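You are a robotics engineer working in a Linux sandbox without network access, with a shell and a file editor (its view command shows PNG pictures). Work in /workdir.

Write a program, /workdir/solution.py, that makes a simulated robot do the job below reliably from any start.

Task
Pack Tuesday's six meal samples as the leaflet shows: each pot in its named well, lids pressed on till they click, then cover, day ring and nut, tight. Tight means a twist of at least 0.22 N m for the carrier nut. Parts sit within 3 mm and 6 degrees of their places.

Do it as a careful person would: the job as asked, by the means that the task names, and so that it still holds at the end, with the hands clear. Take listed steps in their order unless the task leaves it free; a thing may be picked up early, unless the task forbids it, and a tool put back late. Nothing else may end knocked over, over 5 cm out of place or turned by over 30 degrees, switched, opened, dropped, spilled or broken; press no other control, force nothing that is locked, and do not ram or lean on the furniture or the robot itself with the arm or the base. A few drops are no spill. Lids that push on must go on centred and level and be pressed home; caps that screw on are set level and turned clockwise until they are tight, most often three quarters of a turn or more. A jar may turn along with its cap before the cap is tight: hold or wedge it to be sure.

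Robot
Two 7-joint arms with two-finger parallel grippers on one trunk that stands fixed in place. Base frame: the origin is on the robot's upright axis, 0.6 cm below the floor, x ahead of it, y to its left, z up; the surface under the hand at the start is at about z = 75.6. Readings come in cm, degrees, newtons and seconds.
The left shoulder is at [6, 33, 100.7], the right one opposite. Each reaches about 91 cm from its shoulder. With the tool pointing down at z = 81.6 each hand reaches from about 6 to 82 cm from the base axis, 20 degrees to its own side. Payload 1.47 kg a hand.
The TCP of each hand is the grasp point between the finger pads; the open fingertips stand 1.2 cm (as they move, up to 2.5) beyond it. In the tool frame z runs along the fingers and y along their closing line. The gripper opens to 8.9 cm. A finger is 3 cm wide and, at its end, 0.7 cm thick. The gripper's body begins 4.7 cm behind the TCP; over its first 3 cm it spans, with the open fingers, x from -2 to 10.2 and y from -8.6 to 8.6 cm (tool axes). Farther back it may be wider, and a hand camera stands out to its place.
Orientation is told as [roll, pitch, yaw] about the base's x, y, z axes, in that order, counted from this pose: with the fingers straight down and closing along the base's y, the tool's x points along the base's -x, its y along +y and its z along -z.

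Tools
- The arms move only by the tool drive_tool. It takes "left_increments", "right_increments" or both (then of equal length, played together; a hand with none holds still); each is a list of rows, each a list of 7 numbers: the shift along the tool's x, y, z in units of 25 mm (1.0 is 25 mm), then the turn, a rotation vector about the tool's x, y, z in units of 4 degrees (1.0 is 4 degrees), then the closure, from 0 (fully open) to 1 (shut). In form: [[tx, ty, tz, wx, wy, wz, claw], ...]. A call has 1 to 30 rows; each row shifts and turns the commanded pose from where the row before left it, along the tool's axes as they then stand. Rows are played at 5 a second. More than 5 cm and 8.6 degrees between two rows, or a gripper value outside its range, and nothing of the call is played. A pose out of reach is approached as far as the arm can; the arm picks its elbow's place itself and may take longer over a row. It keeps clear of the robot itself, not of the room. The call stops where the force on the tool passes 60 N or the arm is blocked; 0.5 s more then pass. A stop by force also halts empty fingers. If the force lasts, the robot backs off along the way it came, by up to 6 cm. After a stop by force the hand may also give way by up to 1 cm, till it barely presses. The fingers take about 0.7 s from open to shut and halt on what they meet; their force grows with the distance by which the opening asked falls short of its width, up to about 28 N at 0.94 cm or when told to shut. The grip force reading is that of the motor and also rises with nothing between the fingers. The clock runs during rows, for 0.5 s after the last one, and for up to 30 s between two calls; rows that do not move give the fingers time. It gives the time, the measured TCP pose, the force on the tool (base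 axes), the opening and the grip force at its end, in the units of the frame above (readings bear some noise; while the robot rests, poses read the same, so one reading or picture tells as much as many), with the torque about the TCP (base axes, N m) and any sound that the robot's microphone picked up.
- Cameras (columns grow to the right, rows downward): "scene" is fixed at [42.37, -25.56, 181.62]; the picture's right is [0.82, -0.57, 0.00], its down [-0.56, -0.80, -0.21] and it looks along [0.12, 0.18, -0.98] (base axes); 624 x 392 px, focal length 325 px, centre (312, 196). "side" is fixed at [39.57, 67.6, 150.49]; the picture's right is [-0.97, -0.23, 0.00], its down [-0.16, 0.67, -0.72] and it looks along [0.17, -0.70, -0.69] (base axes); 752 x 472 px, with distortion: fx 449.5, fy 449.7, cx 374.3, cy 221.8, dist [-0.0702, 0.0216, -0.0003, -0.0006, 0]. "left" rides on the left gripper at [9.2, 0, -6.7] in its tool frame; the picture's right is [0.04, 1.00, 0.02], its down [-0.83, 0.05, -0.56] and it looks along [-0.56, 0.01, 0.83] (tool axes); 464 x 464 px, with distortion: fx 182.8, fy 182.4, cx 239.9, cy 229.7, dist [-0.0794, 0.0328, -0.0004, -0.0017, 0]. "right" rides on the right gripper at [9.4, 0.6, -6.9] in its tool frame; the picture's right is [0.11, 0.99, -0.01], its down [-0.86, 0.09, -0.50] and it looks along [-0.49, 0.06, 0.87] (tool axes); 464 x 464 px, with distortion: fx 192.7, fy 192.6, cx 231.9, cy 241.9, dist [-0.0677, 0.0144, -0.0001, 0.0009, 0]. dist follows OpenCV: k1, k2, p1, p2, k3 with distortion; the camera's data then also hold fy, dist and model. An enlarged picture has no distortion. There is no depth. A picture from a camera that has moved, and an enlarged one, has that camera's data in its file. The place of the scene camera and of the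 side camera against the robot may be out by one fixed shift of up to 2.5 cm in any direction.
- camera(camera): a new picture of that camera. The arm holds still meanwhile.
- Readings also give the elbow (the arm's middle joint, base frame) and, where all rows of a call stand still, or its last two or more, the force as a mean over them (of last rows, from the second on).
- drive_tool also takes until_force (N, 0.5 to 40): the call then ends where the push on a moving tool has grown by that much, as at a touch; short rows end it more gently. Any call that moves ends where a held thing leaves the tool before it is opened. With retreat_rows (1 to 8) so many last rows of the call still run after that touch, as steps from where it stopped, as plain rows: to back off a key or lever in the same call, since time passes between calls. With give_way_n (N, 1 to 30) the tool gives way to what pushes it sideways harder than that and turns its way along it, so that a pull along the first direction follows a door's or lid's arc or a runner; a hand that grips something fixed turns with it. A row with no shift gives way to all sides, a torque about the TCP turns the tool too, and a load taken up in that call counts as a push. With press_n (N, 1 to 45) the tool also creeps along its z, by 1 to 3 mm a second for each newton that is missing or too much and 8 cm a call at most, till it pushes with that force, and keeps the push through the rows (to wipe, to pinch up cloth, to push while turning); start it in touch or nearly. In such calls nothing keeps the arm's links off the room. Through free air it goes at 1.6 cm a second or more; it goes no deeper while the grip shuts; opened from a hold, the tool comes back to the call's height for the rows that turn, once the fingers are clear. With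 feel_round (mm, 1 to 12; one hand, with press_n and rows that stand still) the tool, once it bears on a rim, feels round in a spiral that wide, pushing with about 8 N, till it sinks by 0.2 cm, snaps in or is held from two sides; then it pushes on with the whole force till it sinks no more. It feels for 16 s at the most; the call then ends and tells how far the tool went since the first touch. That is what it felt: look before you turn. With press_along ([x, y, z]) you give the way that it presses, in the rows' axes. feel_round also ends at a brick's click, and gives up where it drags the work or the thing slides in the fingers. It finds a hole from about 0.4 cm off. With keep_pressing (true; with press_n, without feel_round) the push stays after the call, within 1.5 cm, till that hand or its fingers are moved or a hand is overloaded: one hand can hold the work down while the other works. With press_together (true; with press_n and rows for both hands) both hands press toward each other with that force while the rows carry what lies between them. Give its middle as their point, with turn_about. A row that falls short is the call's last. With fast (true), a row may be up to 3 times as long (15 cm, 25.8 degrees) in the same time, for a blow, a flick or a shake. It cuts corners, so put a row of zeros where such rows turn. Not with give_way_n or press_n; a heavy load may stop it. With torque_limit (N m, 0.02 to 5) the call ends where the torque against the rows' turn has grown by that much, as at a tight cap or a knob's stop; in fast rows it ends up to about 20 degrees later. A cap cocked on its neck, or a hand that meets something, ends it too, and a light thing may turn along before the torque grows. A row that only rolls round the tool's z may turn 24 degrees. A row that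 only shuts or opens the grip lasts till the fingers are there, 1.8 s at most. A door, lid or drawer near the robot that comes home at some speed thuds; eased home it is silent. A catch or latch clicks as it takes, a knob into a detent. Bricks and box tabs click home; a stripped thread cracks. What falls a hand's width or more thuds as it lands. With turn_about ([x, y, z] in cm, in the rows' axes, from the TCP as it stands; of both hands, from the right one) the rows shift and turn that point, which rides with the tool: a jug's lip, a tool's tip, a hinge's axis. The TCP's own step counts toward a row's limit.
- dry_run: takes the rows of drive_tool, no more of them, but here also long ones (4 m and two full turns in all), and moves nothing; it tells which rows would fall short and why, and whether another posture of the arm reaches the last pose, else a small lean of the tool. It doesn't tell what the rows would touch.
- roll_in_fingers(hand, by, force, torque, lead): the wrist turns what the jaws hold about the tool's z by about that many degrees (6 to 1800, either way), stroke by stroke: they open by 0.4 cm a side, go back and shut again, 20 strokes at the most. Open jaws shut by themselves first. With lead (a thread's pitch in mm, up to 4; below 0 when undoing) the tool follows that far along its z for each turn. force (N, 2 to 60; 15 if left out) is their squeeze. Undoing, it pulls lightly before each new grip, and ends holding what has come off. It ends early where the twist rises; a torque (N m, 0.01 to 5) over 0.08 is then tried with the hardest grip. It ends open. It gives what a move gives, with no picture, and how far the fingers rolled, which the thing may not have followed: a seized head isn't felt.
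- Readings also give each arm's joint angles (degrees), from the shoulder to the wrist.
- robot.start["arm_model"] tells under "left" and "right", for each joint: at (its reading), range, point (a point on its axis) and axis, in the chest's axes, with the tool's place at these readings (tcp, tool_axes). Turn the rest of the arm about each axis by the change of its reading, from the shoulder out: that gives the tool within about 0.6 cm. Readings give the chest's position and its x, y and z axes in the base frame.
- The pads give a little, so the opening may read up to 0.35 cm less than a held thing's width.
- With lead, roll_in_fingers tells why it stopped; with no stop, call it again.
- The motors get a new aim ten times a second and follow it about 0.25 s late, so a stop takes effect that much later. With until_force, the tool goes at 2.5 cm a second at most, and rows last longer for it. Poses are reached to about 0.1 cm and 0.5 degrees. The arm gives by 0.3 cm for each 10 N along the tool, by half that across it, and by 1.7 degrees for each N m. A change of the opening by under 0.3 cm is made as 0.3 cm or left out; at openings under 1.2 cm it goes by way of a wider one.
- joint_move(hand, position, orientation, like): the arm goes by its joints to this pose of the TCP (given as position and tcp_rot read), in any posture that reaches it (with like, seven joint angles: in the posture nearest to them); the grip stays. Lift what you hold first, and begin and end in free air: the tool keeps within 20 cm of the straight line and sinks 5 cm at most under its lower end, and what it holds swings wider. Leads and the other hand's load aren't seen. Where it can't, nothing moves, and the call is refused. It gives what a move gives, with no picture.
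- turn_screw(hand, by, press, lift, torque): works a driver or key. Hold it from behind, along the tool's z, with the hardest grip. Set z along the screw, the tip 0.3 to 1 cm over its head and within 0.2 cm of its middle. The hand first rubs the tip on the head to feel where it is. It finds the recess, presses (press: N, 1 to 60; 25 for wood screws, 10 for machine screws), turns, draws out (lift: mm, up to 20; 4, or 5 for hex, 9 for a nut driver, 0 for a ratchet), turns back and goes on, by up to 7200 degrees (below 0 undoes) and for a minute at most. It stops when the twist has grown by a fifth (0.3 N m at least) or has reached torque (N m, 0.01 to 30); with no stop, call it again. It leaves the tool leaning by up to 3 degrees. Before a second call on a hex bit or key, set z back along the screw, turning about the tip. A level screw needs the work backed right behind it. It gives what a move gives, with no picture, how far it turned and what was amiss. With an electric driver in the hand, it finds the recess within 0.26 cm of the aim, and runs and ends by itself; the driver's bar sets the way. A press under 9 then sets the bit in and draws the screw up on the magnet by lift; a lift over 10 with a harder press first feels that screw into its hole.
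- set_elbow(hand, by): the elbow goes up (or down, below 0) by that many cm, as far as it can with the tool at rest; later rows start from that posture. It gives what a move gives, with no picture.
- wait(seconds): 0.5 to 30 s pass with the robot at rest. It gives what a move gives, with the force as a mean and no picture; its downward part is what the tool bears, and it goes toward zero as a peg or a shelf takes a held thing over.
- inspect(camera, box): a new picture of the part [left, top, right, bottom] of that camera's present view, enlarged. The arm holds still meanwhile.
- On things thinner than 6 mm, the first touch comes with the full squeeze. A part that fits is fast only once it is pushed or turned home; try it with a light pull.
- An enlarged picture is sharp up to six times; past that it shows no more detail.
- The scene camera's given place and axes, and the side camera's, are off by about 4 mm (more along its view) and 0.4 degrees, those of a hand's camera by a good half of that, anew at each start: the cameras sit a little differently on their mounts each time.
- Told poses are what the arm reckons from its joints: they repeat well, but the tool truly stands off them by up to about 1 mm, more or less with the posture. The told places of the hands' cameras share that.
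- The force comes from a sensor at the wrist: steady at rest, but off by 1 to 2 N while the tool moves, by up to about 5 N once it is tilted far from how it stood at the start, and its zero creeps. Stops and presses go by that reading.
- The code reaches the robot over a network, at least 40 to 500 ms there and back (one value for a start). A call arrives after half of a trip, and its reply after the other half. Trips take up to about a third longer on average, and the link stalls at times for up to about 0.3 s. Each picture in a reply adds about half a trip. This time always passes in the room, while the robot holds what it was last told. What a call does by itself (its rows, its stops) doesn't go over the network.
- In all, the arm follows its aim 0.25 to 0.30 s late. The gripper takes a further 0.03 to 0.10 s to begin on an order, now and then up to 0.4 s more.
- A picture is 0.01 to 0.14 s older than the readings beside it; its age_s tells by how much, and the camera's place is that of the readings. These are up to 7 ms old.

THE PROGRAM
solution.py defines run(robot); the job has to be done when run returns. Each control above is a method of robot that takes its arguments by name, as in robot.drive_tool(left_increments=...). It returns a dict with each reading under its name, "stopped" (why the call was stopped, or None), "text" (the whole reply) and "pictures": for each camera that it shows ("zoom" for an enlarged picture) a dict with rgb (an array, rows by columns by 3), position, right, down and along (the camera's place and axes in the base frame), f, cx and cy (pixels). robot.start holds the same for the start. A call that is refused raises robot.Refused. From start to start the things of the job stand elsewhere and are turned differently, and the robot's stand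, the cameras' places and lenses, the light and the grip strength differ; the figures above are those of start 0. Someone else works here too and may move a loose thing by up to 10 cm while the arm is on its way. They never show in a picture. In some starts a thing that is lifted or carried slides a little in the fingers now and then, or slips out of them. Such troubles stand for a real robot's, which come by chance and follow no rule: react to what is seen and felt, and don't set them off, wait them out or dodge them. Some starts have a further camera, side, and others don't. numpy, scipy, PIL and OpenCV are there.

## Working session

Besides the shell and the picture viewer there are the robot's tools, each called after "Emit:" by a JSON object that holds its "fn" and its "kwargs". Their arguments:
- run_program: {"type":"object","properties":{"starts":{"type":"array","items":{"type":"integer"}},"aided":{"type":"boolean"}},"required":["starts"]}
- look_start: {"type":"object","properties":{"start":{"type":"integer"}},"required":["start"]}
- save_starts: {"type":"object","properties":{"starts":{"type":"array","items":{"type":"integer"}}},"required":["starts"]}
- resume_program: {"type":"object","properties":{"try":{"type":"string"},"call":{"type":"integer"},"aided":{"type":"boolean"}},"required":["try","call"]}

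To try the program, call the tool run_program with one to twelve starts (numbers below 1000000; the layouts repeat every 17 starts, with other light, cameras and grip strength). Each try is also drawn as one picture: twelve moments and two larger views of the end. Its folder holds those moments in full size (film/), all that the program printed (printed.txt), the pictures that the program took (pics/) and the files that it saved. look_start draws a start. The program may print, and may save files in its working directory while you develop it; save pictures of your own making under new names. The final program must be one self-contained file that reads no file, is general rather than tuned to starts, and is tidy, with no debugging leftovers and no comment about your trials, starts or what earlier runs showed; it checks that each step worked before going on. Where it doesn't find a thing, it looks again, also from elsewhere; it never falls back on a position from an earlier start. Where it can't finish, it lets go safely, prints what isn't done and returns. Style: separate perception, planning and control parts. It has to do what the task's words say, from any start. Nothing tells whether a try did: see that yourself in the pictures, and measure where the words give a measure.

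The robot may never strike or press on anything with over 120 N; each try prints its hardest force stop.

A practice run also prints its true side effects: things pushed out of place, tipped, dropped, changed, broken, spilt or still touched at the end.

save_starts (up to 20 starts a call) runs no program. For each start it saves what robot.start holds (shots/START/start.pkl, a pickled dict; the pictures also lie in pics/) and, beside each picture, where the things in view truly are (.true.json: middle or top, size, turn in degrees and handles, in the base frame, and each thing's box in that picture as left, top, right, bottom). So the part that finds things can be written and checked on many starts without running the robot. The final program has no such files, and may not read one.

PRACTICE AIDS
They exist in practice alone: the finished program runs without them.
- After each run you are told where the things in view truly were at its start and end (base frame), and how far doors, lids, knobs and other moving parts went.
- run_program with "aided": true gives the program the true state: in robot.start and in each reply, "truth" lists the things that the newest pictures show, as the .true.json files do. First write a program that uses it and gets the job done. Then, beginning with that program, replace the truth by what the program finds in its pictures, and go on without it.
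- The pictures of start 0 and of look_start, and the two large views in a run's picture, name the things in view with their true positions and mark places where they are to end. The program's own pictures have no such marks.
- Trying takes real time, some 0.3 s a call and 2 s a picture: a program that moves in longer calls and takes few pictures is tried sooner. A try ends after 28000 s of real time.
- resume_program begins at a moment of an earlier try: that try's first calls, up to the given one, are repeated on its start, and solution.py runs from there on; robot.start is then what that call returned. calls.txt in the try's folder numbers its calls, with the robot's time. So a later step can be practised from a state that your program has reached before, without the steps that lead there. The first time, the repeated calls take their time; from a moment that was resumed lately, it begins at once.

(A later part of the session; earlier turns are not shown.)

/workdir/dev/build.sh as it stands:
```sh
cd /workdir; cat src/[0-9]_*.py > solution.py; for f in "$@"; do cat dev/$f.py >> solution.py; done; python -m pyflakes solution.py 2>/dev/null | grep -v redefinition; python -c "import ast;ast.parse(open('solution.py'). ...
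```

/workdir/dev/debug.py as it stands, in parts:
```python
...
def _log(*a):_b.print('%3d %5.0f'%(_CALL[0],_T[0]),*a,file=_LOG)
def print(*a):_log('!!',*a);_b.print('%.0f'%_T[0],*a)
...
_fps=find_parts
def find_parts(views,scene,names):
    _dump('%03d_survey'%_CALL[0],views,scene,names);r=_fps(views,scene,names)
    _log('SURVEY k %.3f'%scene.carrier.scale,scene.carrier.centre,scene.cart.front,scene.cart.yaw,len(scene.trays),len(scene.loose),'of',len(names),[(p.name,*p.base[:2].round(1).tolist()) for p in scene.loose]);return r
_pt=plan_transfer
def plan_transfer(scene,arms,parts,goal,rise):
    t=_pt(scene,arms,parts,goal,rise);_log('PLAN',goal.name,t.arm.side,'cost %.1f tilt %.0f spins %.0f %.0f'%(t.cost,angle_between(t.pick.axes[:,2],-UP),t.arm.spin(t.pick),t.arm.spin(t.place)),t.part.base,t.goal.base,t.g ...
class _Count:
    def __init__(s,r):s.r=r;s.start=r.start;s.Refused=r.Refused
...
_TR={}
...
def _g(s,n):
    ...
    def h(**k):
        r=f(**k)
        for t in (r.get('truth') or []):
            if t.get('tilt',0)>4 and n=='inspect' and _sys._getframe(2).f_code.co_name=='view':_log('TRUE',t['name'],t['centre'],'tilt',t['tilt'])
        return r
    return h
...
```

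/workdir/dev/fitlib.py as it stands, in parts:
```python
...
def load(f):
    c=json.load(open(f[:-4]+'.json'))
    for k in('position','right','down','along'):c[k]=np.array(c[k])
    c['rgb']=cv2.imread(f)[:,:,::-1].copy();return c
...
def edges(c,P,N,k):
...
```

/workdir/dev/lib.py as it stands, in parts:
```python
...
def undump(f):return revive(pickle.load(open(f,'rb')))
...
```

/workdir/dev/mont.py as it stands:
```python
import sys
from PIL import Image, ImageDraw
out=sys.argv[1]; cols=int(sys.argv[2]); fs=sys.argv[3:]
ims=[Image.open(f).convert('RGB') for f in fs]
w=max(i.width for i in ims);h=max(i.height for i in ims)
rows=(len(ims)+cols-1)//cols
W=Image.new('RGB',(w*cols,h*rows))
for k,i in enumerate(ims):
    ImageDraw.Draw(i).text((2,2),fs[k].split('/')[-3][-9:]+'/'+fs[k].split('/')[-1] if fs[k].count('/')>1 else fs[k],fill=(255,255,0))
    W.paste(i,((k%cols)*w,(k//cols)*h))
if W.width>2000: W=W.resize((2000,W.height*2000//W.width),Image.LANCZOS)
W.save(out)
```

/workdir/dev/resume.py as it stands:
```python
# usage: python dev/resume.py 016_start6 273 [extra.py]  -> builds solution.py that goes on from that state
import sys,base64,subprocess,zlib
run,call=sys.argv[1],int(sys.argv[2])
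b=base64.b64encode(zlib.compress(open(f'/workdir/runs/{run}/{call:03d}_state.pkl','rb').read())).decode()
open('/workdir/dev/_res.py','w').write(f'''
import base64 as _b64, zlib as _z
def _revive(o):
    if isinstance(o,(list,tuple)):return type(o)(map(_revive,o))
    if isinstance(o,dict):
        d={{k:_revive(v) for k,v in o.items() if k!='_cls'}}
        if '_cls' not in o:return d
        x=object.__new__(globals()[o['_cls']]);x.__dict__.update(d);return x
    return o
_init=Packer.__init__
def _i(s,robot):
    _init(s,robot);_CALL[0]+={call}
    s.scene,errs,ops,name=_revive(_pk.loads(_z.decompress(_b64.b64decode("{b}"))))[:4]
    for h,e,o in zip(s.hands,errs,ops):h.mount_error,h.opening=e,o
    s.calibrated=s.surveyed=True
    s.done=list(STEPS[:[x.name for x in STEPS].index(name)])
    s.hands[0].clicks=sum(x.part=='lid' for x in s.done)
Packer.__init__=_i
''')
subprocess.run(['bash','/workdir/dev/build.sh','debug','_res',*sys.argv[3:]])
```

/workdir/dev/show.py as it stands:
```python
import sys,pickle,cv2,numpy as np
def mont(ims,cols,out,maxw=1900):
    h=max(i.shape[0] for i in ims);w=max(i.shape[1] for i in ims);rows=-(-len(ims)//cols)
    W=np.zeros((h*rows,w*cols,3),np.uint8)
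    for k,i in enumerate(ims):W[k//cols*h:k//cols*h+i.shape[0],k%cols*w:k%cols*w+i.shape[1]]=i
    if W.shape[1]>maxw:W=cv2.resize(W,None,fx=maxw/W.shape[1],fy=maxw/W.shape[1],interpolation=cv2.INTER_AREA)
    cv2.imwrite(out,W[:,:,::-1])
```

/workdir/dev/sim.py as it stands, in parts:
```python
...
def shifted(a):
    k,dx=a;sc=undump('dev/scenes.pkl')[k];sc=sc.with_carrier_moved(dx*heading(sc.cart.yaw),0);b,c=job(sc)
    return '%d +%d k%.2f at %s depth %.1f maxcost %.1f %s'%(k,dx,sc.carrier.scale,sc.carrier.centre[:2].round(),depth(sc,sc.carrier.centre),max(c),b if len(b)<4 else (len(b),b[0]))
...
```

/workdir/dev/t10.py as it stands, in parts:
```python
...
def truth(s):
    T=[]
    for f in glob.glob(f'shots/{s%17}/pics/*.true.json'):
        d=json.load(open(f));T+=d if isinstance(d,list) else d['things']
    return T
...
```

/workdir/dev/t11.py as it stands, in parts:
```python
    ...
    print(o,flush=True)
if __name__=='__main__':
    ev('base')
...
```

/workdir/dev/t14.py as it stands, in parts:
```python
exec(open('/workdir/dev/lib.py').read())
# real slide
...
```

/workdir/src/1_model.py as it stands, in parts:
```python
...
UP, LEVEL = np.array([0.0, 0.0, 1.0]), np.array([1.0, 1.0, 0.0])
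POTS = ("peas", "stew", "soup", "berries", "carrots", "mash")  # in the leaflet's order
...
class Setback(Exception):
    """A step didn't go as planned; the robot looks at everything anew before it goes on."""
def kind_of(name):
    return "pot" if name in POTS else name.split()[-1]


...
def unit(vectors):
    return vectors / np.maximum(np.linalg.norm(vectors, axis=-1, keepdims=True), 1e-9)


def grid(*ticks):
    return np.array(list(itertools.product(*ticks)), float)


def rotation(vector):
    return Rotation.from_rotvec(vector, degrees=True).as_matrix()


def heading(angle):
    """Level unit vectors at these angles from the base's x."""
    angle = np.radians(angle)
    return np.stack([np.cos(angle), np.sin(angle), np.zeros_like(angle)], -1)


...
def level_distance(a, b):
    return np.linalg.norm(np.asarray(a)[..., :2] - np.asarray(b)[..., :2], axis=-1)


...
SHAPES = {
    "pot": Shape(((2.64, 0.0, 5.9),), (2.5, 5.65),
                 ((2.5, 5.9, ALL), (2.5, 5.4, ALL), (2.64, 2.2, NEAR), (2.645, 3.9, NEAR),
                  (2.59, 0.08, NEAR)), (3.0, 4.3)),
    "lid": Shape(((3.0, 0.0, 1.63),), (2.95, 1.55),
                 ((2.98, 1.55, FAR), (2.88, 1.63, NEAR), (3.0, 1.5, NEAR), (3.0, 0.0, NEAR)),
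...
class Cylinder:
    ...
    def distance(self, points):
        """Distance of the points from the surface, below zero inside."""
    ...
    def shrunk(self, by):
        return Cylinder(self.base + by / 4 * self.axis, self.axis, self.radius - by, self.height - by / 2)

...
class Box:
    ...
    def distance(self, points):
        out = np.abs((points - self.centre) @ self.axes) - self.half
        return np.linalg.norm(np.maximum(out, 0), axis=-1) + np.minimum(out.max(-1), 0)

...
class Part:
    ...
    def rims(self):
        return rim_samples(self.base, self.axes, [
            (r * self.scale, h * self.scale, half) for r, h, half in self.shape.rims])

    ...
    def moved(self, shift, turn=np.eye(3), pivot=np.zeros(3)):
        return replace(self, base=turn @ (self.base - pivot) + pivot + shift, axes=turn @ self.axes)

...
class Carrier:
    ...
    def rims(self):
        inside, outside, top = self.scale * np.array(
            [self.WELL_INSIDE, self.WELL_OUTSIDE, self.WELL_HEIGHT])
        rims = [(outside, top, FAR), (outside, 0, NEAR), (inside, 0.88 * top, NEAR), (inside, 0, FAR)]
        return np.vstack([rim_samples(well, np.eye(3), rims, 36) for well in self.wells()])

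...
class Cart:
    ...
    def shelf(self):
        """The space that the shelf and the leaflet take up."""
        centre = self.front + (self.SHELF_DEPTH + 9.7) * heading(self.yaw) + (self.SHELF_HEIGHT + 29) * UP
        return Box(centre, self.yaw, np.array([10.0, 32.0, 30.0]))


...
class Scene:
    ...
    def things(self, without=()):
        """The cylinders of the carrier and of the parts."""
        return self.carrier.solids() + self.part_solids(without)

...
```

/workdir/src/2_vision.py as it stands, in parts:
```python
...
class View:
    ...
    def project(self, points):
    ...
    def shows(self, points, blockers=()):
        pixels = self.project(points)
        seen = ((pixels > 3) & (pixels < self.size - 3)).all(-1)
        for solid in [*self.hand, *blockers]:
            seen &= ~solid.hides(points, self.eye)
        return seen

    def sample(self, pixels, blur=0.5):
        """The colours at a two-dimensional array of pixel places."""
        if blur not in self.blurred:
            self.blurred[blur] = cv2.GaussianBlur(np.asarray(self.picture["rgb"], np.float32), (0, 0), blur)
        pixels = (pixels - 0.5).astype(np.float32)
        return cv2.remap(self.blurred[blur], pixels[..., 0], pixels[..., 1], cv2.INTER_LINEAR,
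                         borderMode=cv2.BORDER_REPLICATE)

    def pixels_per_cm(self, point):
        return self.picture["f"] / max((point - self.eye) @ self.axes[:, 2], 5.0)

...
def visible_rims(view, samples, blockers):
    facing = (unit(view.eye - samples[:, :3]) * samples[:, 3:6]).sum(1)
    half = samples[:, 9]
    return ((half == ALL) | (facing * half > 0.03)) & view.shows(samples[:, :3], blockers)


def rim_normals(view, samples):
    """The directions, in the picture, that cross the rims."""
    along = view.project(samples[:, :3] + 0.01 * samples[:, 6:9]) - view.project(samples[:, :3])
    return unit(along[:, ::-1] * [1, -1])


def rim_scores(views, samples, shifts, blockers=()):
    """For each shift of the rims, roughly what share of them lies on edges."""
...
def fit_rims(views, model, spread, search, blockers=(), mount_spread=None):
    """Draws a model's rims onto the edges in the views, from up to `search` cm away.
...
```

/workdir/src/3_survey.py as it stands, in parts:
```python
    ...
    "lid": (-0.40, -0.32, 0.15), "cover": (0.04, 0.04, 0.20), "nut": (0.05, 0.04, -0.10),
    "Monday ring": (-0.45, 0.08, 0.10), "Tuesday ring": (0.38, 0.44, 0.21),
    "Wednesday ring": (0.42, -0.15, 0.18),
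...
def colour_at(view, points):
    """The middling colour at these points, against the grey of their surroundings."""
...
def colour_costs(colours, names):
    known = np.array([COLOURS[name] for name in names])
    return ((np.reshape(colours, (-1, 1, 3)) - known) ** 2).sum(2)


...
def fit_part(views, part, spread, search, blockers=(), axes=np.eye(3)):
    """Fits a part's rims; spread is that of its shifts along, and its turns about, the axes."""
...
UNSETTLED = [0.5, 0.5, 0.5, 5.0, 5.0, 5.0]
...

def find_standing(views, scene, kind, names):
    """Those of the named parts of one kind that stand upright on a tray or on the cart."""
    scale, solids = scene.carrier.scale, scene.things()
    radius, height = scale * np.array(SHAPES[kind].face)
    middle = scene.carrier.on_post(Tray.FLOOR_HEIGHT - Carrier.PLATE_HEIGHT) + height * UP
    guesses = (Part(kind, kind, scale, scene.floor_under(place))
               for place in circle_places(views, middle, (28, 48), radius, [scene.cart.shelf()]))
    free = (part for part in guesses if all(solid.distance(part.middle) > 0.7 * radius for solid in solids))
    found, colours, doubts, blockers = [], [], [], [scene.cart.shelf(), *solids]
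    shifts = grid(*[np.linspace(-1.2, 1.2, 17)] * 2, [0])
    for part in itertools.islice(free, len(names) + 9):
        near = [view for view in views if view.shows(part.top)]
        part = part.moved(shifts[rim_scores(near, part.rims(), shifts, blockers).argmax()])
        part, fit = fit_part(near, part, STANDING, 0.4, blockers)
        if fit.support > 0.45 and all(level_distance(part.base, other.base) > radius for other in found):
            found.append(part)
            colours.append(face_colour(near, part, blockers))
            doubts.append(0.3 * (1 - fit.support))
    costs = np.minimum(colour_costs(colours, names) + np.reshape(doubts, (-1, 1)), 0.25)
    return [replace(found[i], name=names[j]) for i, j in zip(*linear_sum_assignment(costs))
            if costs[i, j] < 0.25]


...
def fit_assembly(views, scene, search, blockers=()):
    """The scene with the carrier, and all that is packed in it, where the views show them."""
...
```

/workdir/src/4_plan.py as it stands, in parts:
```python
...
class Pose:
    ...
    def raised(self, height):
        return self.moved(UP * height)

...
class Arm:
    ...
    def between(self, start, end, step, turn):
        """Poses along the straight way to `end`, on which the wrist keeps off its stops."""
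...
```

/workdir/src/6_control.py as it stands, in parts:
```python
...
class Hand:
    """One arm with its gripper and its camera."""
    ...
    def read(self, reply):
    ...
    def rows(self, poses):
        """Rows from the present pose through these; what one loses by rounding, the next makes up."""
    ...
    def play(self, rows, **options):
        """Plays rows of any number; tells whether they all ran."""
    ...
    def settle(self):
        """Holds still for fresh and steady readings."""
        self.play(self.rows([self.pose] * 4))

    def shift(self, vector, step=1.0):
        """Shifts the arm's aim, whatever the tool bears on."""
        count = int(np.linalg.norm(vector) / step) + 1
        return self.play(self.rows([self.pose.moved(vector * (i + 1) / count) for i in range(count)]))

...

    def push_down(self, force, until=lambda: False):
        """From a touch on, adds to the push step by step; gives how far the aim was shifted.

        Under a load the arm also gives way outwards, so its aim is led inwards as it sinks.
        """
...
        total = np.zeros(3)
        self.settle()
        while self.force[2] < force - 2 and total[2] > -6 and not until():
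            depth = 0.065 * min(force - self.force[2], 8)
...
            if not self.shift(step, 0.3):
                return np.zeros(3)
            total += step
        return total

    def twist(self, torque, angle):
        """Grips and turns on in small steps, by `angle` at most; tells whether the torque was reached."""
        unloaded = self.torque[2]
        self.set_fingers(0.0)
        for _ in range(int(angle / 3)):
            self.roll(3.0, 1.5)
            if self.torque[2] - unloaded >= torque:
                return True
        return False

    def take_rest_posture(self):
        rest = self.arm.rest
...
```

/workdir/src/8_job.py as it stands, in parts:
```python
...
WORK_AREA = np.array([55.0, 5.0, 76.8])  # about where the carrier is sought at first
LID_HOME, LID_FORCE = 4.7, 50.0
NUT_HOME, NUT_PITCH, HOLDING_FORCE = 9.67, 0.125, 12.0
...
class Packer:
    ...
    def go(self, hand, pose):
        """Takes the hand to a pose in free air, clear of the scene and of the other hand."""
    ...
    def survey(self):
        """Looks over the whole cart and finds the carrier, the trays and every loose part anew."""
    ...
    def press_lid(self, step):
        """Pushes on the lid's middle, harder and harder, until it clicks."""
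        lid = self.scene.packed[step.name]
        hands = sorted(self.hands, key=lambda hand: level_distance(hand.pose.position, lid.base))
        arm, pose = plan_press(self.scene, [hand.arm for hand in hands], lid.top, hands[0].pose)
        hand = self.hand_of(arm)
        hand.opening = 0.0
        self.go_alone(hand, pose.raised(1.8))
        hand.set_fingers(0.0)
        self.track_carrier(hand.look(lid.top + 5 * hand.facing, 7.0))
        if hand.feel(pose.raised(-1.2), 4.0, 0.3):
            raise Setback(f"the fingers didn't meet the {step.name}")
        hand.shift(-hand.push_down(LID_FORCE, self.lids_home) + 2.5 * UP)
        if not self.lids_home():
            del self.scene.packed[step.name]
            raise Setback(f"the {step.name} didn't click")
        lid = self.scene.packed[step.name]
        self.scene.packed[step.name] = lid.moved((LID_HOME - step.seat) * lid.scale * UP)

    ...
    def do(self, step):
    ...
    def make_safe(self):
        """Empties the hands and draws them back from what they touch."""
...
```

```bash
cd /workdir && grep -h blocked runs/006_start0/printed.txt | sed 's/.*stopped/stopped/' | cut -c1-300; dev/E <<'E'
between(6,'    def push_down(self','    def twist(self','''    def push_down(self, force, until=lambda: False):
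        """From a touch on, adds to the push step by step; gives how far the aim was shifted.

        Under a load the arm also gives way outwards, so its aim is led inwards as it sinks.
        """
        inward = unit((self.arm.shoulder - self.pose.position) * LEVEL)
        total = np.zeros(3)
        self.settle()
        while self.force[2] < force - 2 and total[2] > -2.8 and not until():
            depth = 0.065 * min(force - self.force[2], 8)
            step = depth * (0.3 * inward - UP) + 0.012 * self.force * LEVEL
            if not self.shift(step, 0.3):
                raise Setback(f"the {self.side} hand was stopped: {self.stopped}")
            total += step
        return total

    def press(self, force, peaks, until):
        """Pushes steadily, then in brief surges to each of the peaks, until it has its effect; then lifts."""
        sunk = self.push_down(force, until)
        for peak in peaks:
            if not (until() or self.stopped) and self.force[2] > force / 2:
                surge = sunk * (peak / self.force[2] - 1)
                self.play(self.rows([self.pose.moved(share * surge)
                                     for share in (0.25, 0.5, 0.75, 0.9, 1, 1, 1, 1, 0.5, 0, 0)]))
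        self.shift(2.5 * UP - sunk * (not self.stopped))

''')
sub(8,'''        hand.shift(-hand.push_down(LID_FORCE, self.lids_home) + 2.5 * UP)
''','''        hand.press(LID_FORCE, LID_PEAKS, self.lids_home)
''')
sub(8,'LID_HOME, LID_FORCE = 4.7, 50.0','LID_HOME, LID_FORCE, LID_PEAKS = 4.7, 28.0, (35, 41, 47, 53)')
E
cat > dev/x1.py <<'E'

def _press(self,force,peaks,until):
    sunk=self.push_down(force)
    for peak in (35,41,47,53,58,64,72):
        if self.stopped:break
        surge=sunk*(peak/self.force[2]-1)
        self.play(self.rows([self.pose.moved(share*surge) for share in (0.25,0.5,0.75,0.9,1,1,1,1,0.5,0,0)]))
        print(peak,surge,self.force,self.pose.position,self.clicks,self.stopped)
    self.shift(2.5*UP-sunk*(not self.stopped))
Hand.press=_press
STEPS=STEPS[:8]
E
python dev/resume.py 024_start123 158 x1
```

```text
stopped in row 15 (right hand): the arm was blocked (hand on something outside); the commanded pose is now the measured one']
```

Emit:
{"fn": "resume_program", "kwargs": {"try": "024_start123", "call": 158}}

```text
start 123: the program ran to its end; ended at 436 s after 36 calls; force stops 1, the hardest at 65 N; side effects: none; picture: runs/025_start123/film.png
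truly, at the start (base frame, cm): sample carrier middle [64.9, 6.5, 81.2], turned -86.0 degrees; soup sample pot middle [60.9, -21.1, 78.4], turned 126.0 degrees; stew sample pot middle [62.0, -29.9, 78.4], turned 34.0 degrees; peas sample pot middle [64.7, 39.1, 78.4], turned 1.0 degrees; mash sample pot middle [64.5, 22.9, 78.4], turned 118.0 degrees; carrots sample pot middle [62.0, -13.2, 78.4], turned 123.0 degrees; berries sample pot middle [63.8, 31.3, 78.4], turned -74.0 degrees; carrier cover middle [76.4, 27.0, 76.4], turned -47.0 degrees; tuesday ring middle [69.1, -19.2, 76.1], turned -131.0 degrees; sample lid middle [56.3, 26.1, 76.3], turned -68.0 degrees; sample lid middle [55.9, 41.2, 76.3], turned -159.0 degrees; sample lid middle [55.7, 33.9, 76.3], turned -178.0 degrees; sample lid middle [53.6, -29.3, 76.3], turned 57.0 degrees; sample lid middle [50.6, -10.0, 76.3], turned 106.0 degrees; sample lid middle [51.5, -19.1, 76.3], turned -11.0 degrees; carrier nut middle [77.0, -18.0, 76.4], turned -104.0 degrees
truly, at the end (base frame, cm): sample carrier middle [64.9, 6.5, 81.2], turned -86.0 degrees; soup sample pot middle [64.3, 13.7, 79.1], turned -180.0 degrees; stew sample pot middle [70.9, 10.5, 79.1], turned -19.0 degrees; peas sample pot middle [71.3, 3.3, 79.1], turned -72.0 degrees; mash sample pot middle [65.3, -0.8, 79.1], turned 76.0 degrees; carrots sample pot middle [58.9, 2.5, 79.1], turned 93.0 degrees; berries sample pot middle [58.5, 9.6, 79.1], turned -98.0 degrees; carrier cover middle [76.4, 27.0, 76.4], turned -47.0 degrees; tuesday ring middle [69.1, -19.2, 76.1], turned -131.0 degrees; sample lid middle [71.3, 3.3, 81.7], turned -122.0 degrees; sample lid middle [55.9, 41.2, 76.3], turned -159.0 degrees; sample lid middle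 [55.7, 33.9, 76.3], turned -178.0 degrees; sample lid middle [53.6, -29.3, 76.3], turned 57.0 degrees; sample lid middle [50.6, -10.0, 76.3], turned 106.0 degrees; sample lid middle [70.9, 10.5, 81.7], turned 86.0 degrees; carrier nut middle [77.0, -18.0, 76.4], turned -104.0 degrees
410 35 [-0.23  0.08 -0.85] [ 0.8 -0.8 26.7] [71.66  9.39 85.14] 1 None
414 41 [-0.39  0.14 -1.45] [ 0.4  0.1 26.1] [71.68  9.43 85.07] 2 None
417 47 [-0.58  0.2  -2.17] [ 0.4  0.  25.3] [71.67  9.43 85.07] 2 None
420 53 [-0.8   0.28 -2.96] [ 0.1  0.  25.8] [71.67  9.42 85.07] 2 None
423 58 [-0.91  0.31 -3.37] [ 2.3 -1.3 24.8] [71.66  9.43 85.07] 2 None
424 64 [-1.15  0.4  -4.27] [-1.  -0.5  3.6] [71.73  9.47 85.15] 2 stopped in row 5 (left hand): the force on the tool passed its limit at 65 N (the readings are from after the stop); the commanded pose is now the measured one
436 All is packed and the nut is tight.
```

```bash
cd /workdir && sed -i 's/(35, 41, 47, 53)/(35, 41, 47, 52)/' src/8_job.py && dev/E <<'E'
sub('/workdir/dev/debug.py',"""            if t.get('tilt',0)>4 and n=='inspect' and _sys._getframe(2).f_code.co_name=='view':_log('TRUE',t['name'],t['centre'],'tilt',t['tilt'])
""","""            if n=='inspect' and _sys._getframe(2).f_code.co_name=='view':_TR[t['name'],*t['centre']]=t
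""")
sub('/workdir/dev/debug.py',"""views,scene,names);r=_fps(views,scene,names)
""","""views,scene,names);r=_fps(views,scene,names)
    _pk.dump(list(_TR.values()),open('%03d_truth.pkl'%_CALL[0],'wb'))
    for t in _TR.values():
        if t.get('tilt',0)>3:_log('TRUE',t['name'],t['centre'],'tilt',t['tilt'])
    _TR.clear()
""")
E
cat > dev/x2.py <<'E'

# test only: drop parts on the way, survey, and go on with the next part
import random as _rnd
def _drop(self,hand,step,place,rise):
    tr=hand.travel
    def part_way(way):
        poses=[hand.pose]
        for w in way:poses+=hand.arm.between(poses[-1],w,2.5,8.0)
        n=_rnd.randint(2,len(poses)-1);rows=hand.rows(poses[1:n+3])
        for r in rows[n-1:]:r[6]=1-min(hand.width+1.5,8.9)/8.9
        hand.opening=min(hand.width+1.5,8.9);hand.held=None;hand.play(rows)
        print('dropped',step.name,n,len(poses))
    hand.travel=part_way
    try:self.go(hand,place.raised(rise))
    finally:del hand.travel
    raise Setback('test drop')
_ins=Packer.insert
def _pack(self):
    _rnd.seed(int(self.hands[0].lens['rgb'].sum()))
    for step in STEPS:
        drop=_rnd.random()<(.5 if step.pot else 1)
        if step.part=='lid' and step.pot not in self.scene.packed:drop=True
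        Packer.insert=_drop if drop else _ins
        try:self.do(step)
        except Setback as e:
            if 'test' not in str(e):print(step.name,e)
            self.surveyed=False
    self.make_safe();self.survey()
Packer.pack=_pack
Packer.look_at_seat=lambda s,x:0
def print(*a):_log('!!',*a)
E
bash dev/build.sh debug x2
```

```text
(no output)
```

Emit:
{"fn": "run_program", "kwargs": {"starts": [0,2,3,8,12], "aided": true}}

```text
start 0: the program ran to its end; ended at 906 s after 388 calls; force stops 0; side effects: samples lid on the floor; picture: runs/026_start0/film.png
truly, at the start (base frame, cm): sample carrier middle [62.3, -3.1, 81.9], turned -98.0 degrees; soup sample pot middle [59.2, -29.2, 79.1], turned -14.0 degrees; stew sample pot middle [62.4, 28.2, 79.1], turned 115.0 degrees; peas sample pot middle [61.2, 21.2, 79.1], turned 69.0 degrees; mash sample pot middle [57.7, -19.3, 79.1], turned 122.0 degrees; carrots sample pot middle [59.5, 13.5, 79.1], turned 99.0 degrees; berries sample pot middle [59.6, -36.0, 79.1], turned -124.0 degrees; carrier cover middle [74.6, 16.6, 77.0], turned 121.0 degrees; tuesday ring middle [66.3, -29.8, 76.7], turned -25.0 degrees; sample lid middle [52.7, 16.2, 76.9], turned -68.0 degrees; sample lid middle [51.9, 33.0, 76.9], turned -55.0 degrees; sample lid middle [54.1, 24.0, 76.9], turned -26.0 degrees; sample lid middle [47.2, -37.1, 76.9], turned -76.0 degrees; sample lid middle [48.4, -20.2, 76.9], turned -153.0 degrees; sample lid middle [48.8, -29.7, 76.9], turned -55.0 degrees; carrier nut middle [77.0, -22.6, 77.0], turned -87.0 degrees
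truly, at the end (base frame, cm):

start 2: the program ran to its end; ended at 850 s after 405 calls; force stops 0; side effects: none; picture: runs/026_start2/film.png
truly, at the start (base frame, cm): sample carrier middle [46.7, 13.0, 81.5], turned -84.0 degrees; soup sample pot middle [48.5, 37.5, 78.8], turned -133.0 degrees; stew sample pot middle [50.1, 29.4, 78.8], turned -177.0 degrees; peas sample pot middle [48.9, -5.0, 78.8], turned -18.0 degrees; mash sample pot middle [49.5, -20.7, 78.8], turned 52.0 degrees; carrots sample pot middle [47.3, -12.8, 78.8], turned 156.0 degrees; berries sample pot middle [49.3, 47.4, 78.8], turned -23.0 degrees; carrier cover middle [59.7, 35.2, 77.0], turned 96.0 degrees; tuesday ring middle [57.7, -12.2, 76.7], turned -157.0 degrees; sample lid middle [39.7, 31.9, 76.9], turned -86.0 degrees; sample lid middle [41.3, 45.5, 76.9], turned 152.0 degrees; sample lid middle [39.3, 38.8, 76.9], turned 86.0 degrees; sample lid middle [41.1, -21.3, 76.9], turned 88.0 degrees; sample lid middle [40.5, -3.9, 76.9], turned 38.0 degrees; sample lid middle [39.9, -13.8, 76.9], turned -179.0 degrees; carrier nut middle [61.0, -6.2, 77.0], turned 141.0 degrees
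truly, at the end (base frame, cm): sample carrier middle [46.8, 13.0, 81.5], turned -84.0 degrees; soup sample pot middle [46.8, 31.9, 78.8], turned 88.0 degrees; stew sample pot middle [52.3, 16.9, 79.5], turned 171.0 degrees; peas sample pot middle [64.2, 0.3, 79.0], turned -123.0 degrees; mash sample pot middle [47.4, 6.2, 79.5], turned 75.0 degrees; carrots sample pot middle [41.3, 9.1, 79.5], turned -173.0 degrees; berries sample pot middle [40.5, 15.8, 79.5], turned -81.0 degrees; carrier cover middle [54.7, 30.4, 79.9], turned 86.0 degrees; tuesday ring middle [46.7, 13.0, 83.4], turned -130.0 degrees; sample lid middle [39.7, 31.9, 76.9], turned -86.0 degrees; sample lid middle [51.3, 22.9, 77.3], turned -158.0 degrees; sample lid middle [39.3, 38.8, 76.9], turned 86.0 degrees; sample lid middle [49.3, -12.9, 76.9], turned 42.0 degrees; sample lid middle [66.3, 13.6, 76.4], turned -46.0 degrees; sample lid middle [41.3, 9.1, 82.0], turned -4.0 degrees; carrier nut middle [49.0, -8.4, 77.0], turned 127.0 degrees

start 3: the program ran to its end; ended at 735 s after 377 calls; force stops 0; side effects: none; picture: runs/026_start3/film.png
truly, at the start (base frame, cm): sample carrier middle [56.3, 1.9, 80.5], turned -108.0 degrees; soup sample pot middle [58.0, 34.2, 77.6], turned -55.0 degrees; stew sample pot middle [55.3, 17.9, 77.6], turned -175.0 degrees; peas sample pot middle [51.8, -24.7, 77.6], turned -2.0 degrees; mash sample pot middle [53.0, -34.7, 77.6], turned 41.0 degrees; carrots sample pot middle [55.0, -15.6, 77.6], turned -8.0 degrees; berries sample pot middle [55.6, 26.1, 77.6], turned 82.0 degrees; carrier cover middle [67.8, 23.1, 75.6], turned -131.0 degrees; tuesday ring middle [61.2, -25.1, 75.3], turned 87.0 degrees; sample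 lid middle [44.8, 18.1, 75.5], turned 75.0 degrees; sample lid middle [49.0, 36.3, 75.5], turned -125.0 degrees; sample lid middle [48.2, 28.1, 75.5], turned -165.0 degrees; sample lid middle [43.2, -33.9, 75.5], turned -84.0 degrees; sample lid middle [45.5, -15.1, 75.5], turned -55.0 degrees; sample lid middle [44.1, -25.9, 75.5], turned 97.0 degrees; carrier nut middle [72.2, -18.1, 75.6], turned -11.0 degrees
truly, at the end (base frame, cm): sample carrier middle [56.3, 1.9, 80.5], turned -108.0 degrees; soup sample pot middle [58.5, 8.8, 78.4], turned -30.0 degrees; stew sample pot middle [63.4, 3.3, 78.4], turned 174.0 degrees; peas sample pot middle [61.0, -3.6, 78.4], turned 34.0 degrees; mash sample pot middle [54.0, -5.0, 78.4], turned 80.0 degrees; carrots sample pot middle [49.1, 0.4, 78.4], turned -19.0 degrees; berries sample pot middle [51.2, 7.4, 78.4], turned 47.0 degrees; carrier cover middle [66.9, 23.1, 75.6], turned -130.0 degrees; tuesday ring middle [61.5, -25.0, 75.3], turned 85.0 degrees; sample lid middle [44.8, 18.1, 75.5], turned 75.0 degrees; sample lid middle [51.2, 7.4, 81.0], turned 170.0 degrees; sample lid middle [61.0, 7.5, 82.2], turned -151.0 degrees; sample lid middle [43.2, -33.9, 75.5], turned -84.0 degrees; sample lid middle [61.0, -3.6, 81.0], turned -121.0 degrees; sample lid middle [44.6, -23.7, 75.5], turned 132.0 degrees; carrier nut middle [56.3, 1.9, 86.9], turned -38.0 degrees

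start 8: the program ran to its end; ended at 1031 s after 457 calls; force stops 0; side effects: samples stew on the floor; picture: runs/026_start8/film.png
truly, at the start (base frame, cm): sample carrier middle [54.3, 4.3, 80.9], turned 4.0 degrees; soup sample pot middle [48.5, 36.3, 78.1], turned 146.0 degrees; stew sample pot middle [48.6, -27.8, 78.1], turned -5.0 degrees; peas sample pot middle [50.8, -20.0, 78.1], turned 119.0 degrees; mash sample pot middle [50.7, 19.4, 78.1], turned 12.0 degrees; carrots sample pot middle [47.9, 27.9, 78.1], turned 118.0 degrees; berries sample pot middle [50.0, -11.6, 78.1], turned -7.0 degrees; carrier cover middle [60.7, 29.4, 76.1], turned -103.0 degrees; tuesday ring middle [57.8, -22.1, 75.8], turned -158.0 degrees; sample lid middle [39.4, 20.1, 76.0], turned 4.0 degrees; sample lid middle [38.6, 39.6, 76.0], turned 154.0 degrees; sample lid middle [38.8, 30.5, 76.0], turned -27.0 degrees; sample lid middle [38.4, -29.7, 76.0], turned -89.0 degrees; sample lid middle [40.6, -10.4, 76.0], turned 130.0 degrees; sample lid middle [38.1, -21.7, 76.0], turned 58.0 degrees; carrier nut middle [64.8, -19.0, 76.1], turned -82.0 degrees
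truly, at the end (base frame, cm): sample carrier middle [51.7, 4.6, 80.9], turned -7.0 degrees; soup sample pot middle [44.6, 5.5, 78.9], turned 93.0 degrees; stew sample pot middle [-84.1, 127.3, 2.3], turned 131.0 degrees; peas sample pot middle [51.3, 1.0, 80.3], turned -170.0 degrees; mash sample pot middle [58.8, 3.7, 78.9], turned 0.0 degrees; carrots sample pot middle [47.6, 27.2, 78.1], turned 122.0 degrees; berries sample pot middle [50.4, -11.5, 78.1], turned -8.0 degrees; carrier cover middle [52.9, 11.3, 80.8], turned -131.0 degrees; tuesday ring middle [53.9, -23.6, 75.8], turned 20.0 degrees; sample lid middle [58.8, 3.7, 81.5], turned -1.0 degrees; sample lid middle [38.6, 39.8, 76.0], turned 154.0 degrees; sample lid middle [45.6, 21.0, 76.0], turned -137.0 degrees; sample lid middle [38.4, -29.7, 76.0], turned -89.0 degrees; sample lid middle [43.5, -3.3, 77.0], turned 101.0 degrees; sample lid middle [54.8, -2.2, 78.9], turned 95.0 degrees; carrier nut middle [57.1, -20.8, 76.1], turned -178.0 degrees

start 12: the program ran to its end; ended at 935 s after 442 calls; force stops 0; side effects: none; picture: runs/026_start12/film.png
truly, at the start (base frame, cm): sample carrier middle [57.0, 16.1, 81.4], turned -90.0 degrees; soup sample pot middle [54.8, 47.0, 78.9], turned -116.0 degrees; stew sample pot middle [57.1, -17.7, 78.9], turned 140.0 degrees; peas sample pot middle [55.9, -11.8, 78.9], turned -125.0 degrees; mash sample pot middle [56.6, 33.4, 78.9], turned -11.0 degrees; carrots sample pot middle [57.9, -6.4, 78.9], turned -36.0 degrees; berries sample pot middle [54.0, 40.9, 78.9], turned -18.0 degrees; carrier cover middle [65.9, 43.2, 77.1], turned -28.0 degrees; tuesday ring middle [62.5, -11.6, 76.9], turned -71.0 degrees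; sample lid middle [48.5, 30.7, 77.0], turned -37.0 degrees; sample lid middle [48.2, 45.0, 77.0], turned 0.0 degrees; sample lid middle [46.7, 38.3, 77.0], turned -54.0 degrees; sample lid middle [48.3, -19.8, 77.0], turned 84.0 degrees; sample lid middle [50.5, -3.0, 77.0], turned 65.0 degrees; sample lid middle [47.6, -12.5, 77.0], turned -59.0 degrees; carrier nut middle [72.0, -8.9, 77.1], turned 137.0 degrees
truly, at the end (base frame, cm): sample carrier middle [57.0, 16.1, 81.4], turned -90.0 degrees; soup sample pot middle [53.7, 48.8, 78.6], turned 132.0 degrees; stew sample pot middle [62.4, 20.0, 80.0], turned -163.0 degrees; peas sample pot middle [62.5, 13.0, 79.6], turned -173.0 degrees; mash sample pot middle [58.2, 32.7, 78.9], turned -8.0 degrees; carrots sample pot middle [51.3, 12.8, 79.6], turned -13.0 degrees; berries sample pot middle [50.5, 27.5, 79.6], turned -125.0 degrees; carrier cover middle [64.9, 28.4, 79.6], turned -49.0 degrees; tuesday ring middle [55.4, 3.2, 76.4], turned -134.0 degrees; sample lid middle [48.2, 31.6, 77.0], turned -36.0 degrees; sample lid middle [48.2, 45.0, 77.0], turned 1.0 degrees; sample lid middle [44.4, 18.6, 76.6], turned 75.0 degrees; sample lid middle [48.3, -19.8, 77.0], turned 84.0 degrees; sample lid middle [51.4, 6.3, 77.2], turned 141.0 degrees; sample lid middle [47.6, -12.5, 77.0], turned -59.0 degrees; carrier nut middle [58.9, 3.7, 76.9], turned 111.0 degrees
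```

```bash
cd /workdir; for s in 0 2 3 8 12; do echo "== $s"; grep -E 'TRUE|dropped' runs/026_start$s/log.txt | awk '{$1="";$2=""; if(/dropped/||!seen[$0]++) print}' | sed -E 's/ +/ /g; s/ sample//; s/!! dropped/\n>/; s/TRUE//; s/ on the [a-z]+//' | tr -d '\n' | cut -c1-1100; echo; done; python -c "
import pickle,glob
print([t for t in pickle.load(open(sorted(glob.glob('/workdir/runs/026_start2/*truth.pkl'))[-1],'rb')) if t.get('tilt',0)>3][:1])"; python dev/mont.py out/m1.jpg 3 $(for s in 0 2 3 8 12; do ls runs/026_start$s/pics/*.png | tail -9 | head -1; done)
```

```text
== 0
 > mash 8 11  mash pot [61.7, -9.7, 80.2] tilt 68 > lid 16 20  mash pot [61.5, -9.9, 80.2] tilt 69 > lid 15 22  lid [46.8, 5.8, 76.4] tilt 180 > lid 10 15 > cover 7 17 > day ring 5 18 > nut 9 18

== 2
 > peas 8 12  peas pot [64.2, 0.3, 79.0] tilt 104 > soup 11 16  soup pot [47.7, 31.9, 78.8] tilt 180 > lid 11 17 > lid 15 19  lid [51.2, 22.9, 77.3] tilt 162 > lid 8 21 > lid 8 16 > lid 8 17  lid [51.2, 22.9, 77.3] tilt 161  lid [49.3, -12.9, 76.9] tilt 180 > cover 8 17  soup pot [46.8, 31.9, 78.8] tilt 180  carrier cover [54.7, 30.4, 79.9] tilt 26  lid [51.3, 22.9, 77.3] tilt 158 > day ring 17 18 > nut 7 16  carrier nut [49.0, -8.4, 77.0] tilt 180

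== 3
 > lid 15 19 > lid 9 19 > lid 5 18 > lid 5 15 > cover 2 17 > day ring 5 18 > nut 18 19

== 8
 > peas 8 21  peas pot [51.1, 2.3, 80.3] tilt 180 > stew 15 23  stew pot [-28.8, 78.3, 2.3] tilt 89  peas pot [51.1, 2.4, 80.3] tilt 180  stew pot [-83.3, 126.5, 2.3] tilt 89  stew pot [-84.1, 127.3, 2.3] tilt 89 > berries 2 9  peas pot [53.8, 0.8, 80.4] tilt 168  peas pot [51.2, 1.1, 80.3] tilt 144 > lid 5 22 > lid 10 15 > lid 10 15  lid [43.5, -3.3, 77.0] tilt 34 > lid 10 15  lid [43.9, -12.3, 76.0] tilt 180 > lid 10 11  peas pot [51.2, 1.1, 80.3] tilt 145  lid [54.8, -2.1, 78.9] tilt 100 > cover 16 19  peas pot [51.3, 1.0, 80.3] tilt 144  carrier cover [52.9, 11.3, 80.8] tilt 39  lid [54.8, -2.2, 78.9] tilt 99 > day ring 6 18  tuesday ring [54.0, -23.6, 75.8] tilt 180 > nut 5 18  tuesday ring [53.9, -23.6, 75.8] tilt 180  carrier nut [57.1, -20.8, 76.1] tilt 180

== 12
 > stew 17 22  stew pot [62.3, 20.0, 80.0] tilt 68 > soup 5 15  soup pot [53.7, 48.8, 78.6] tilt 89 > berries 9 14  berries pot [50.5, 27.5, 79.6] tilt 79 > mash 4 21 > lid 8 20  lid [54.3, 6.3, 77.9] tilt 32 > lid 2 14 > lid 9 13 > lid 3 10 > lid 4 12  lid [44.4, 18.6, 76.6] tilt 180 > cover 11 19  stew pot [62.4, 20.0, 80.0] tilt 68  carrier cover [64.9, 28.4, 79.6] tilt 27 > day ring 8 17  lid [52.2, 6.4, 77.3] tilt 17 > nut 10 18  lid [51.4, 6.3, 77.2] tilt 15  carrier nut [58.9, 3.7, 76.9] tilt 22

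[{'name': 'soup sample pot', 'centre': [46.8, 31.9, 78.8], 'size': [4.9, 4.9, 5.5], 'yaw': 88.0, 'tilt': 180, 'foot_top_z': [76.1, 81.6]}]
```

View /workdir/out/m1.jpg

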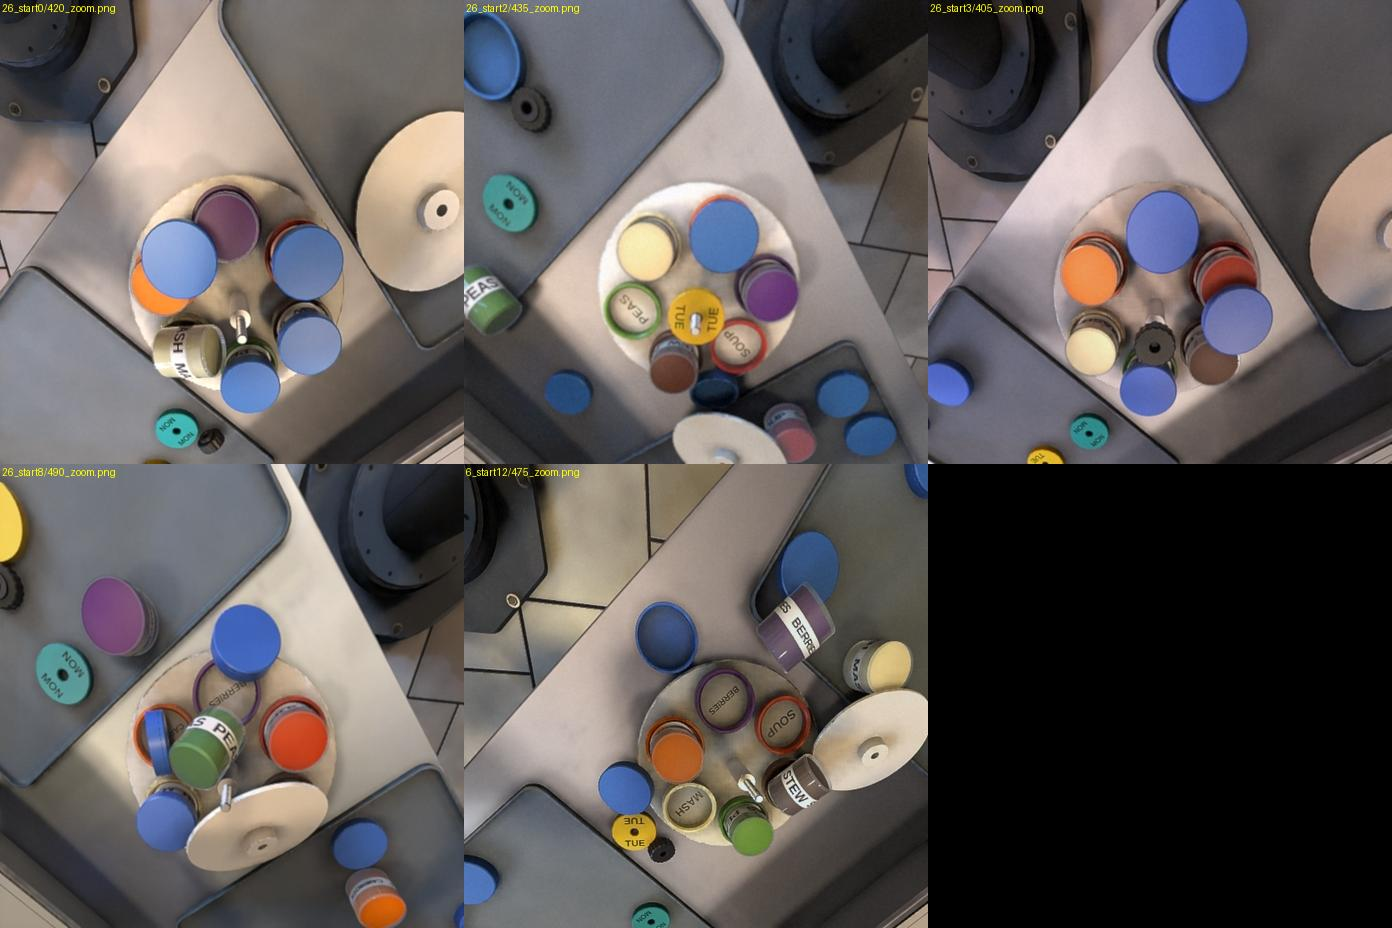

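```bash
cd /workdir && dev/E <<'E'
between(2,'def rim_scores(','def fit_rims(','''def rim_scores(views, samples, shifts, blockers=(), slack=0.1):
    """For each shift of the rims, roughly what share of them lies within `slack` of edges."""
    scores = [np.zeros((len(shifts), 1))]
    for view in views:
        if len(seen := samples[visible_rims(view, samples, blockers)]):
            pixels = view.project(seen[:, :3] + shifts[:, None])
            across = rim_normals(view, seen) * max(1.0, slack * view.pixels_per_cm(seen[0, :3]))
            before, after = view.sample(pixels - across), view.sample(pixels + across)
            contrast = ((after - before) ** 2).sum(2) / (6 + (before + after).mean(2) / 20) ** 2
            scores.append(contrast / (1 + contrast))
    return np.hstack(scores).mean(1)


''')
between(3,'def find_parts(','def fit_assembly(','''def coloured_places(views, scene, name, spacing, blockers):
    """Places above the cart at which the views agree on the named colour, the likeliest first."""
    places = grid(scene.cart.front[0] + np.arange(0, 48, spacing),
                  scene.carrier.centre[1] + np.arange(-46, 46, spacing),
                  scene.carrier.table + np.arange(1.5, 9, spacing))
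    spots = spacing / 3 * heading(np.arange(0, 360, 60.0))
    costs = []
    for place, seen in zip(places, np.transpose([view.shows(places, blockers) for view in views])):
        colours = [colour_at(view, place + spots) for view in itertools.compress(views, seen)]
        costs.append((colour_costs(colours, [name]).sum() + 0.02) / (len(colours) - 1) if len(colours) > 1 else 9)
    return places[np.argsort(costs)]


def find_fallen(views, scene, name):
    """The named part where it leans, lies on its side or rests on something; or None."""
    part = Part(name, kind_of(name), scene.carrier.scale, np.zeros(3))
    size, blockers = part.radius, [scene.cart.shelf(), *(solid.shrunk(0.2) for solid in scene.things())]
    turns = [rotation(lean * heading(way)) for lean in range(0, 110 if part.kind == "pot" else 55, 13)
             for way in np.linspace(0, 360, int(27 * np.sin(np.radians(lean))) + 1, endpoint=False)]
    shifts = size * grid(*[np.linspace(-0.4, 0.4, 7)] * 2, (-0.25, 0, 0.25))
    guesses = []
    for place in coloured_places(views, scene, name, 0.7 * size, blockers)[:30]:
        near = [view for view in views if view.shows(place, blockers)]
        close = [solid for solid in blockers if solid.distance(place) < size + 4]
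        for turn in turns:
            turned = part.moved(place - part.middle, turn, part.middle)
            scores = rim_scores(near, turned.rims()[::2], shifts, close, 0.07 * size)
            guesses.append((scores.max(), turned.moved(shifts[scores.argmax()]), near))
    guesses.sort(key=lambda guess: -guess[0])
    fits = [fit_part(near, guess, UNSETTLED, 0.2 * size, blockers) for _, guess, near in guesses[:40]]
    return fits


def find_parts(views, scene, names):
    """Puts those of the named parts that the views show among the scene's loose parts."""
    for kind in ("cover", "pot", "lid", "ring", "nut"):
        if wanted := [name for name in names if kind_of(name) == kind]:
            scene.loose += find_standing(views, scene, kind, wanted)


''')
E
cat > dev/t16.py <<'E'
exec(open('/workdir/dev/lib.py').read())
NM={'carrier cover':'cover','tuesday ring':'Tuesday ring','sample lid':'lid','carrier nut':'nut',**{p+' sample pot':p for p in POTS}}
def cases():
    seen=[]
    for f in sorted(glob.glob('/workdir/runs/026_*/*_truth.pkl')):
        T=pickle.load(open(f,'rb'));c=[t for t in T if t['name']=='sample carrier']
        for t in T:
            if t['name'] not in NM or t['centre'][2]<60:continue
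            n=NM[t['name']];tilt=t.get('tilt',0)
            perched=n=='lid' and c and t['centre'][2]>c[0]['centre'][2]+1.2
            if (5<tilt<(110 if n in POTS else 55) or perched) and not any(m==n and np.linalg.norm(np.subtract(p,t['centre']))<1 for m,p in seen):
                seen.append((n,t['centre']));views,scene,names=undump(f.replace('truth','survey'))
                for kind in ("cover", "pot", "lid", "ring", "nut"):
                    if wanted := [name for name in names if kind_of(name) == kind]:scene.loose += find_standing(views, scene, kind, wanted)
                st=[p for p in scene.loose if p.name==n and level_distance(p.middle,t['centre'])<2.5]
                scene.loose=[p for p in scene.loose if p not in st]
                yield f[17:-10],n,t,views,scene,len(st)
if __name__=='__main__':
  C=list(cases());pickle.dump([(a,n,t,[(v.__dict__.update(blurred={}),v)[1] for v in V],s,k) for a,n,t,V,s,k in C],open('/tmp/cases.pkl','wb'))
  for f,n,t,views,scene,st in C:
    t0=time.time();r=SHAPES[kind_of(n)].stack[0][0]*scene.carrier.scale
    P=coloured_places(views,scene,n,.7*r,[scene.cart.shelf(), *(solid.shrunk(0.2) for solid in scene.things())])
    rank=np.flatnonzero((np.abs(P-t['centre'])<[.45*r,.45*r,.6*r]).all(1))[:2]
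    print(f,n,t['centre'],t.get('tilt'),'standing',st,'rank',rank,len(P),'%.0fs'%(time.time()-t0),flush=True)
E
time python dev/t16.py
```

```text
_start0/148 mash [61.7, -9.7, 80.2] 68 standing 0 rank [174 822] 6500 41s
_start0/249 lid [55.2, -2.7, 83.6] 0 standing 0 rank [18] 4048 25s
_start12/088 stew [62.3, 20.0, 80.0] 68 standing 0 rank [ 527 1332] 8550 56s
_start12/118 soup [53.7, 48.8, 78.6] 89 standing 0 rank [7040 7055] 8550 58s
_start12/147 berries [50.5, 27.5, 79.6] 79 standing 1 rank [13 29] 8550 58s
_start12/242 lid [54.3, 6.3, 77.9] 32 standing 0 rank [4 5] 6750 37s
_start12/385 cover [64.9, 28.4, 79.6] 27 standing 0 rank [0 3] 440 2s
_start12/416 lid [52.2, 6.4, 77.3] 17 standing 0 rank [10] 6750 35s
Still running in the background as job /tmp/bash_jobs.1000/f8aa7f1dca6e (pid 8456).
```

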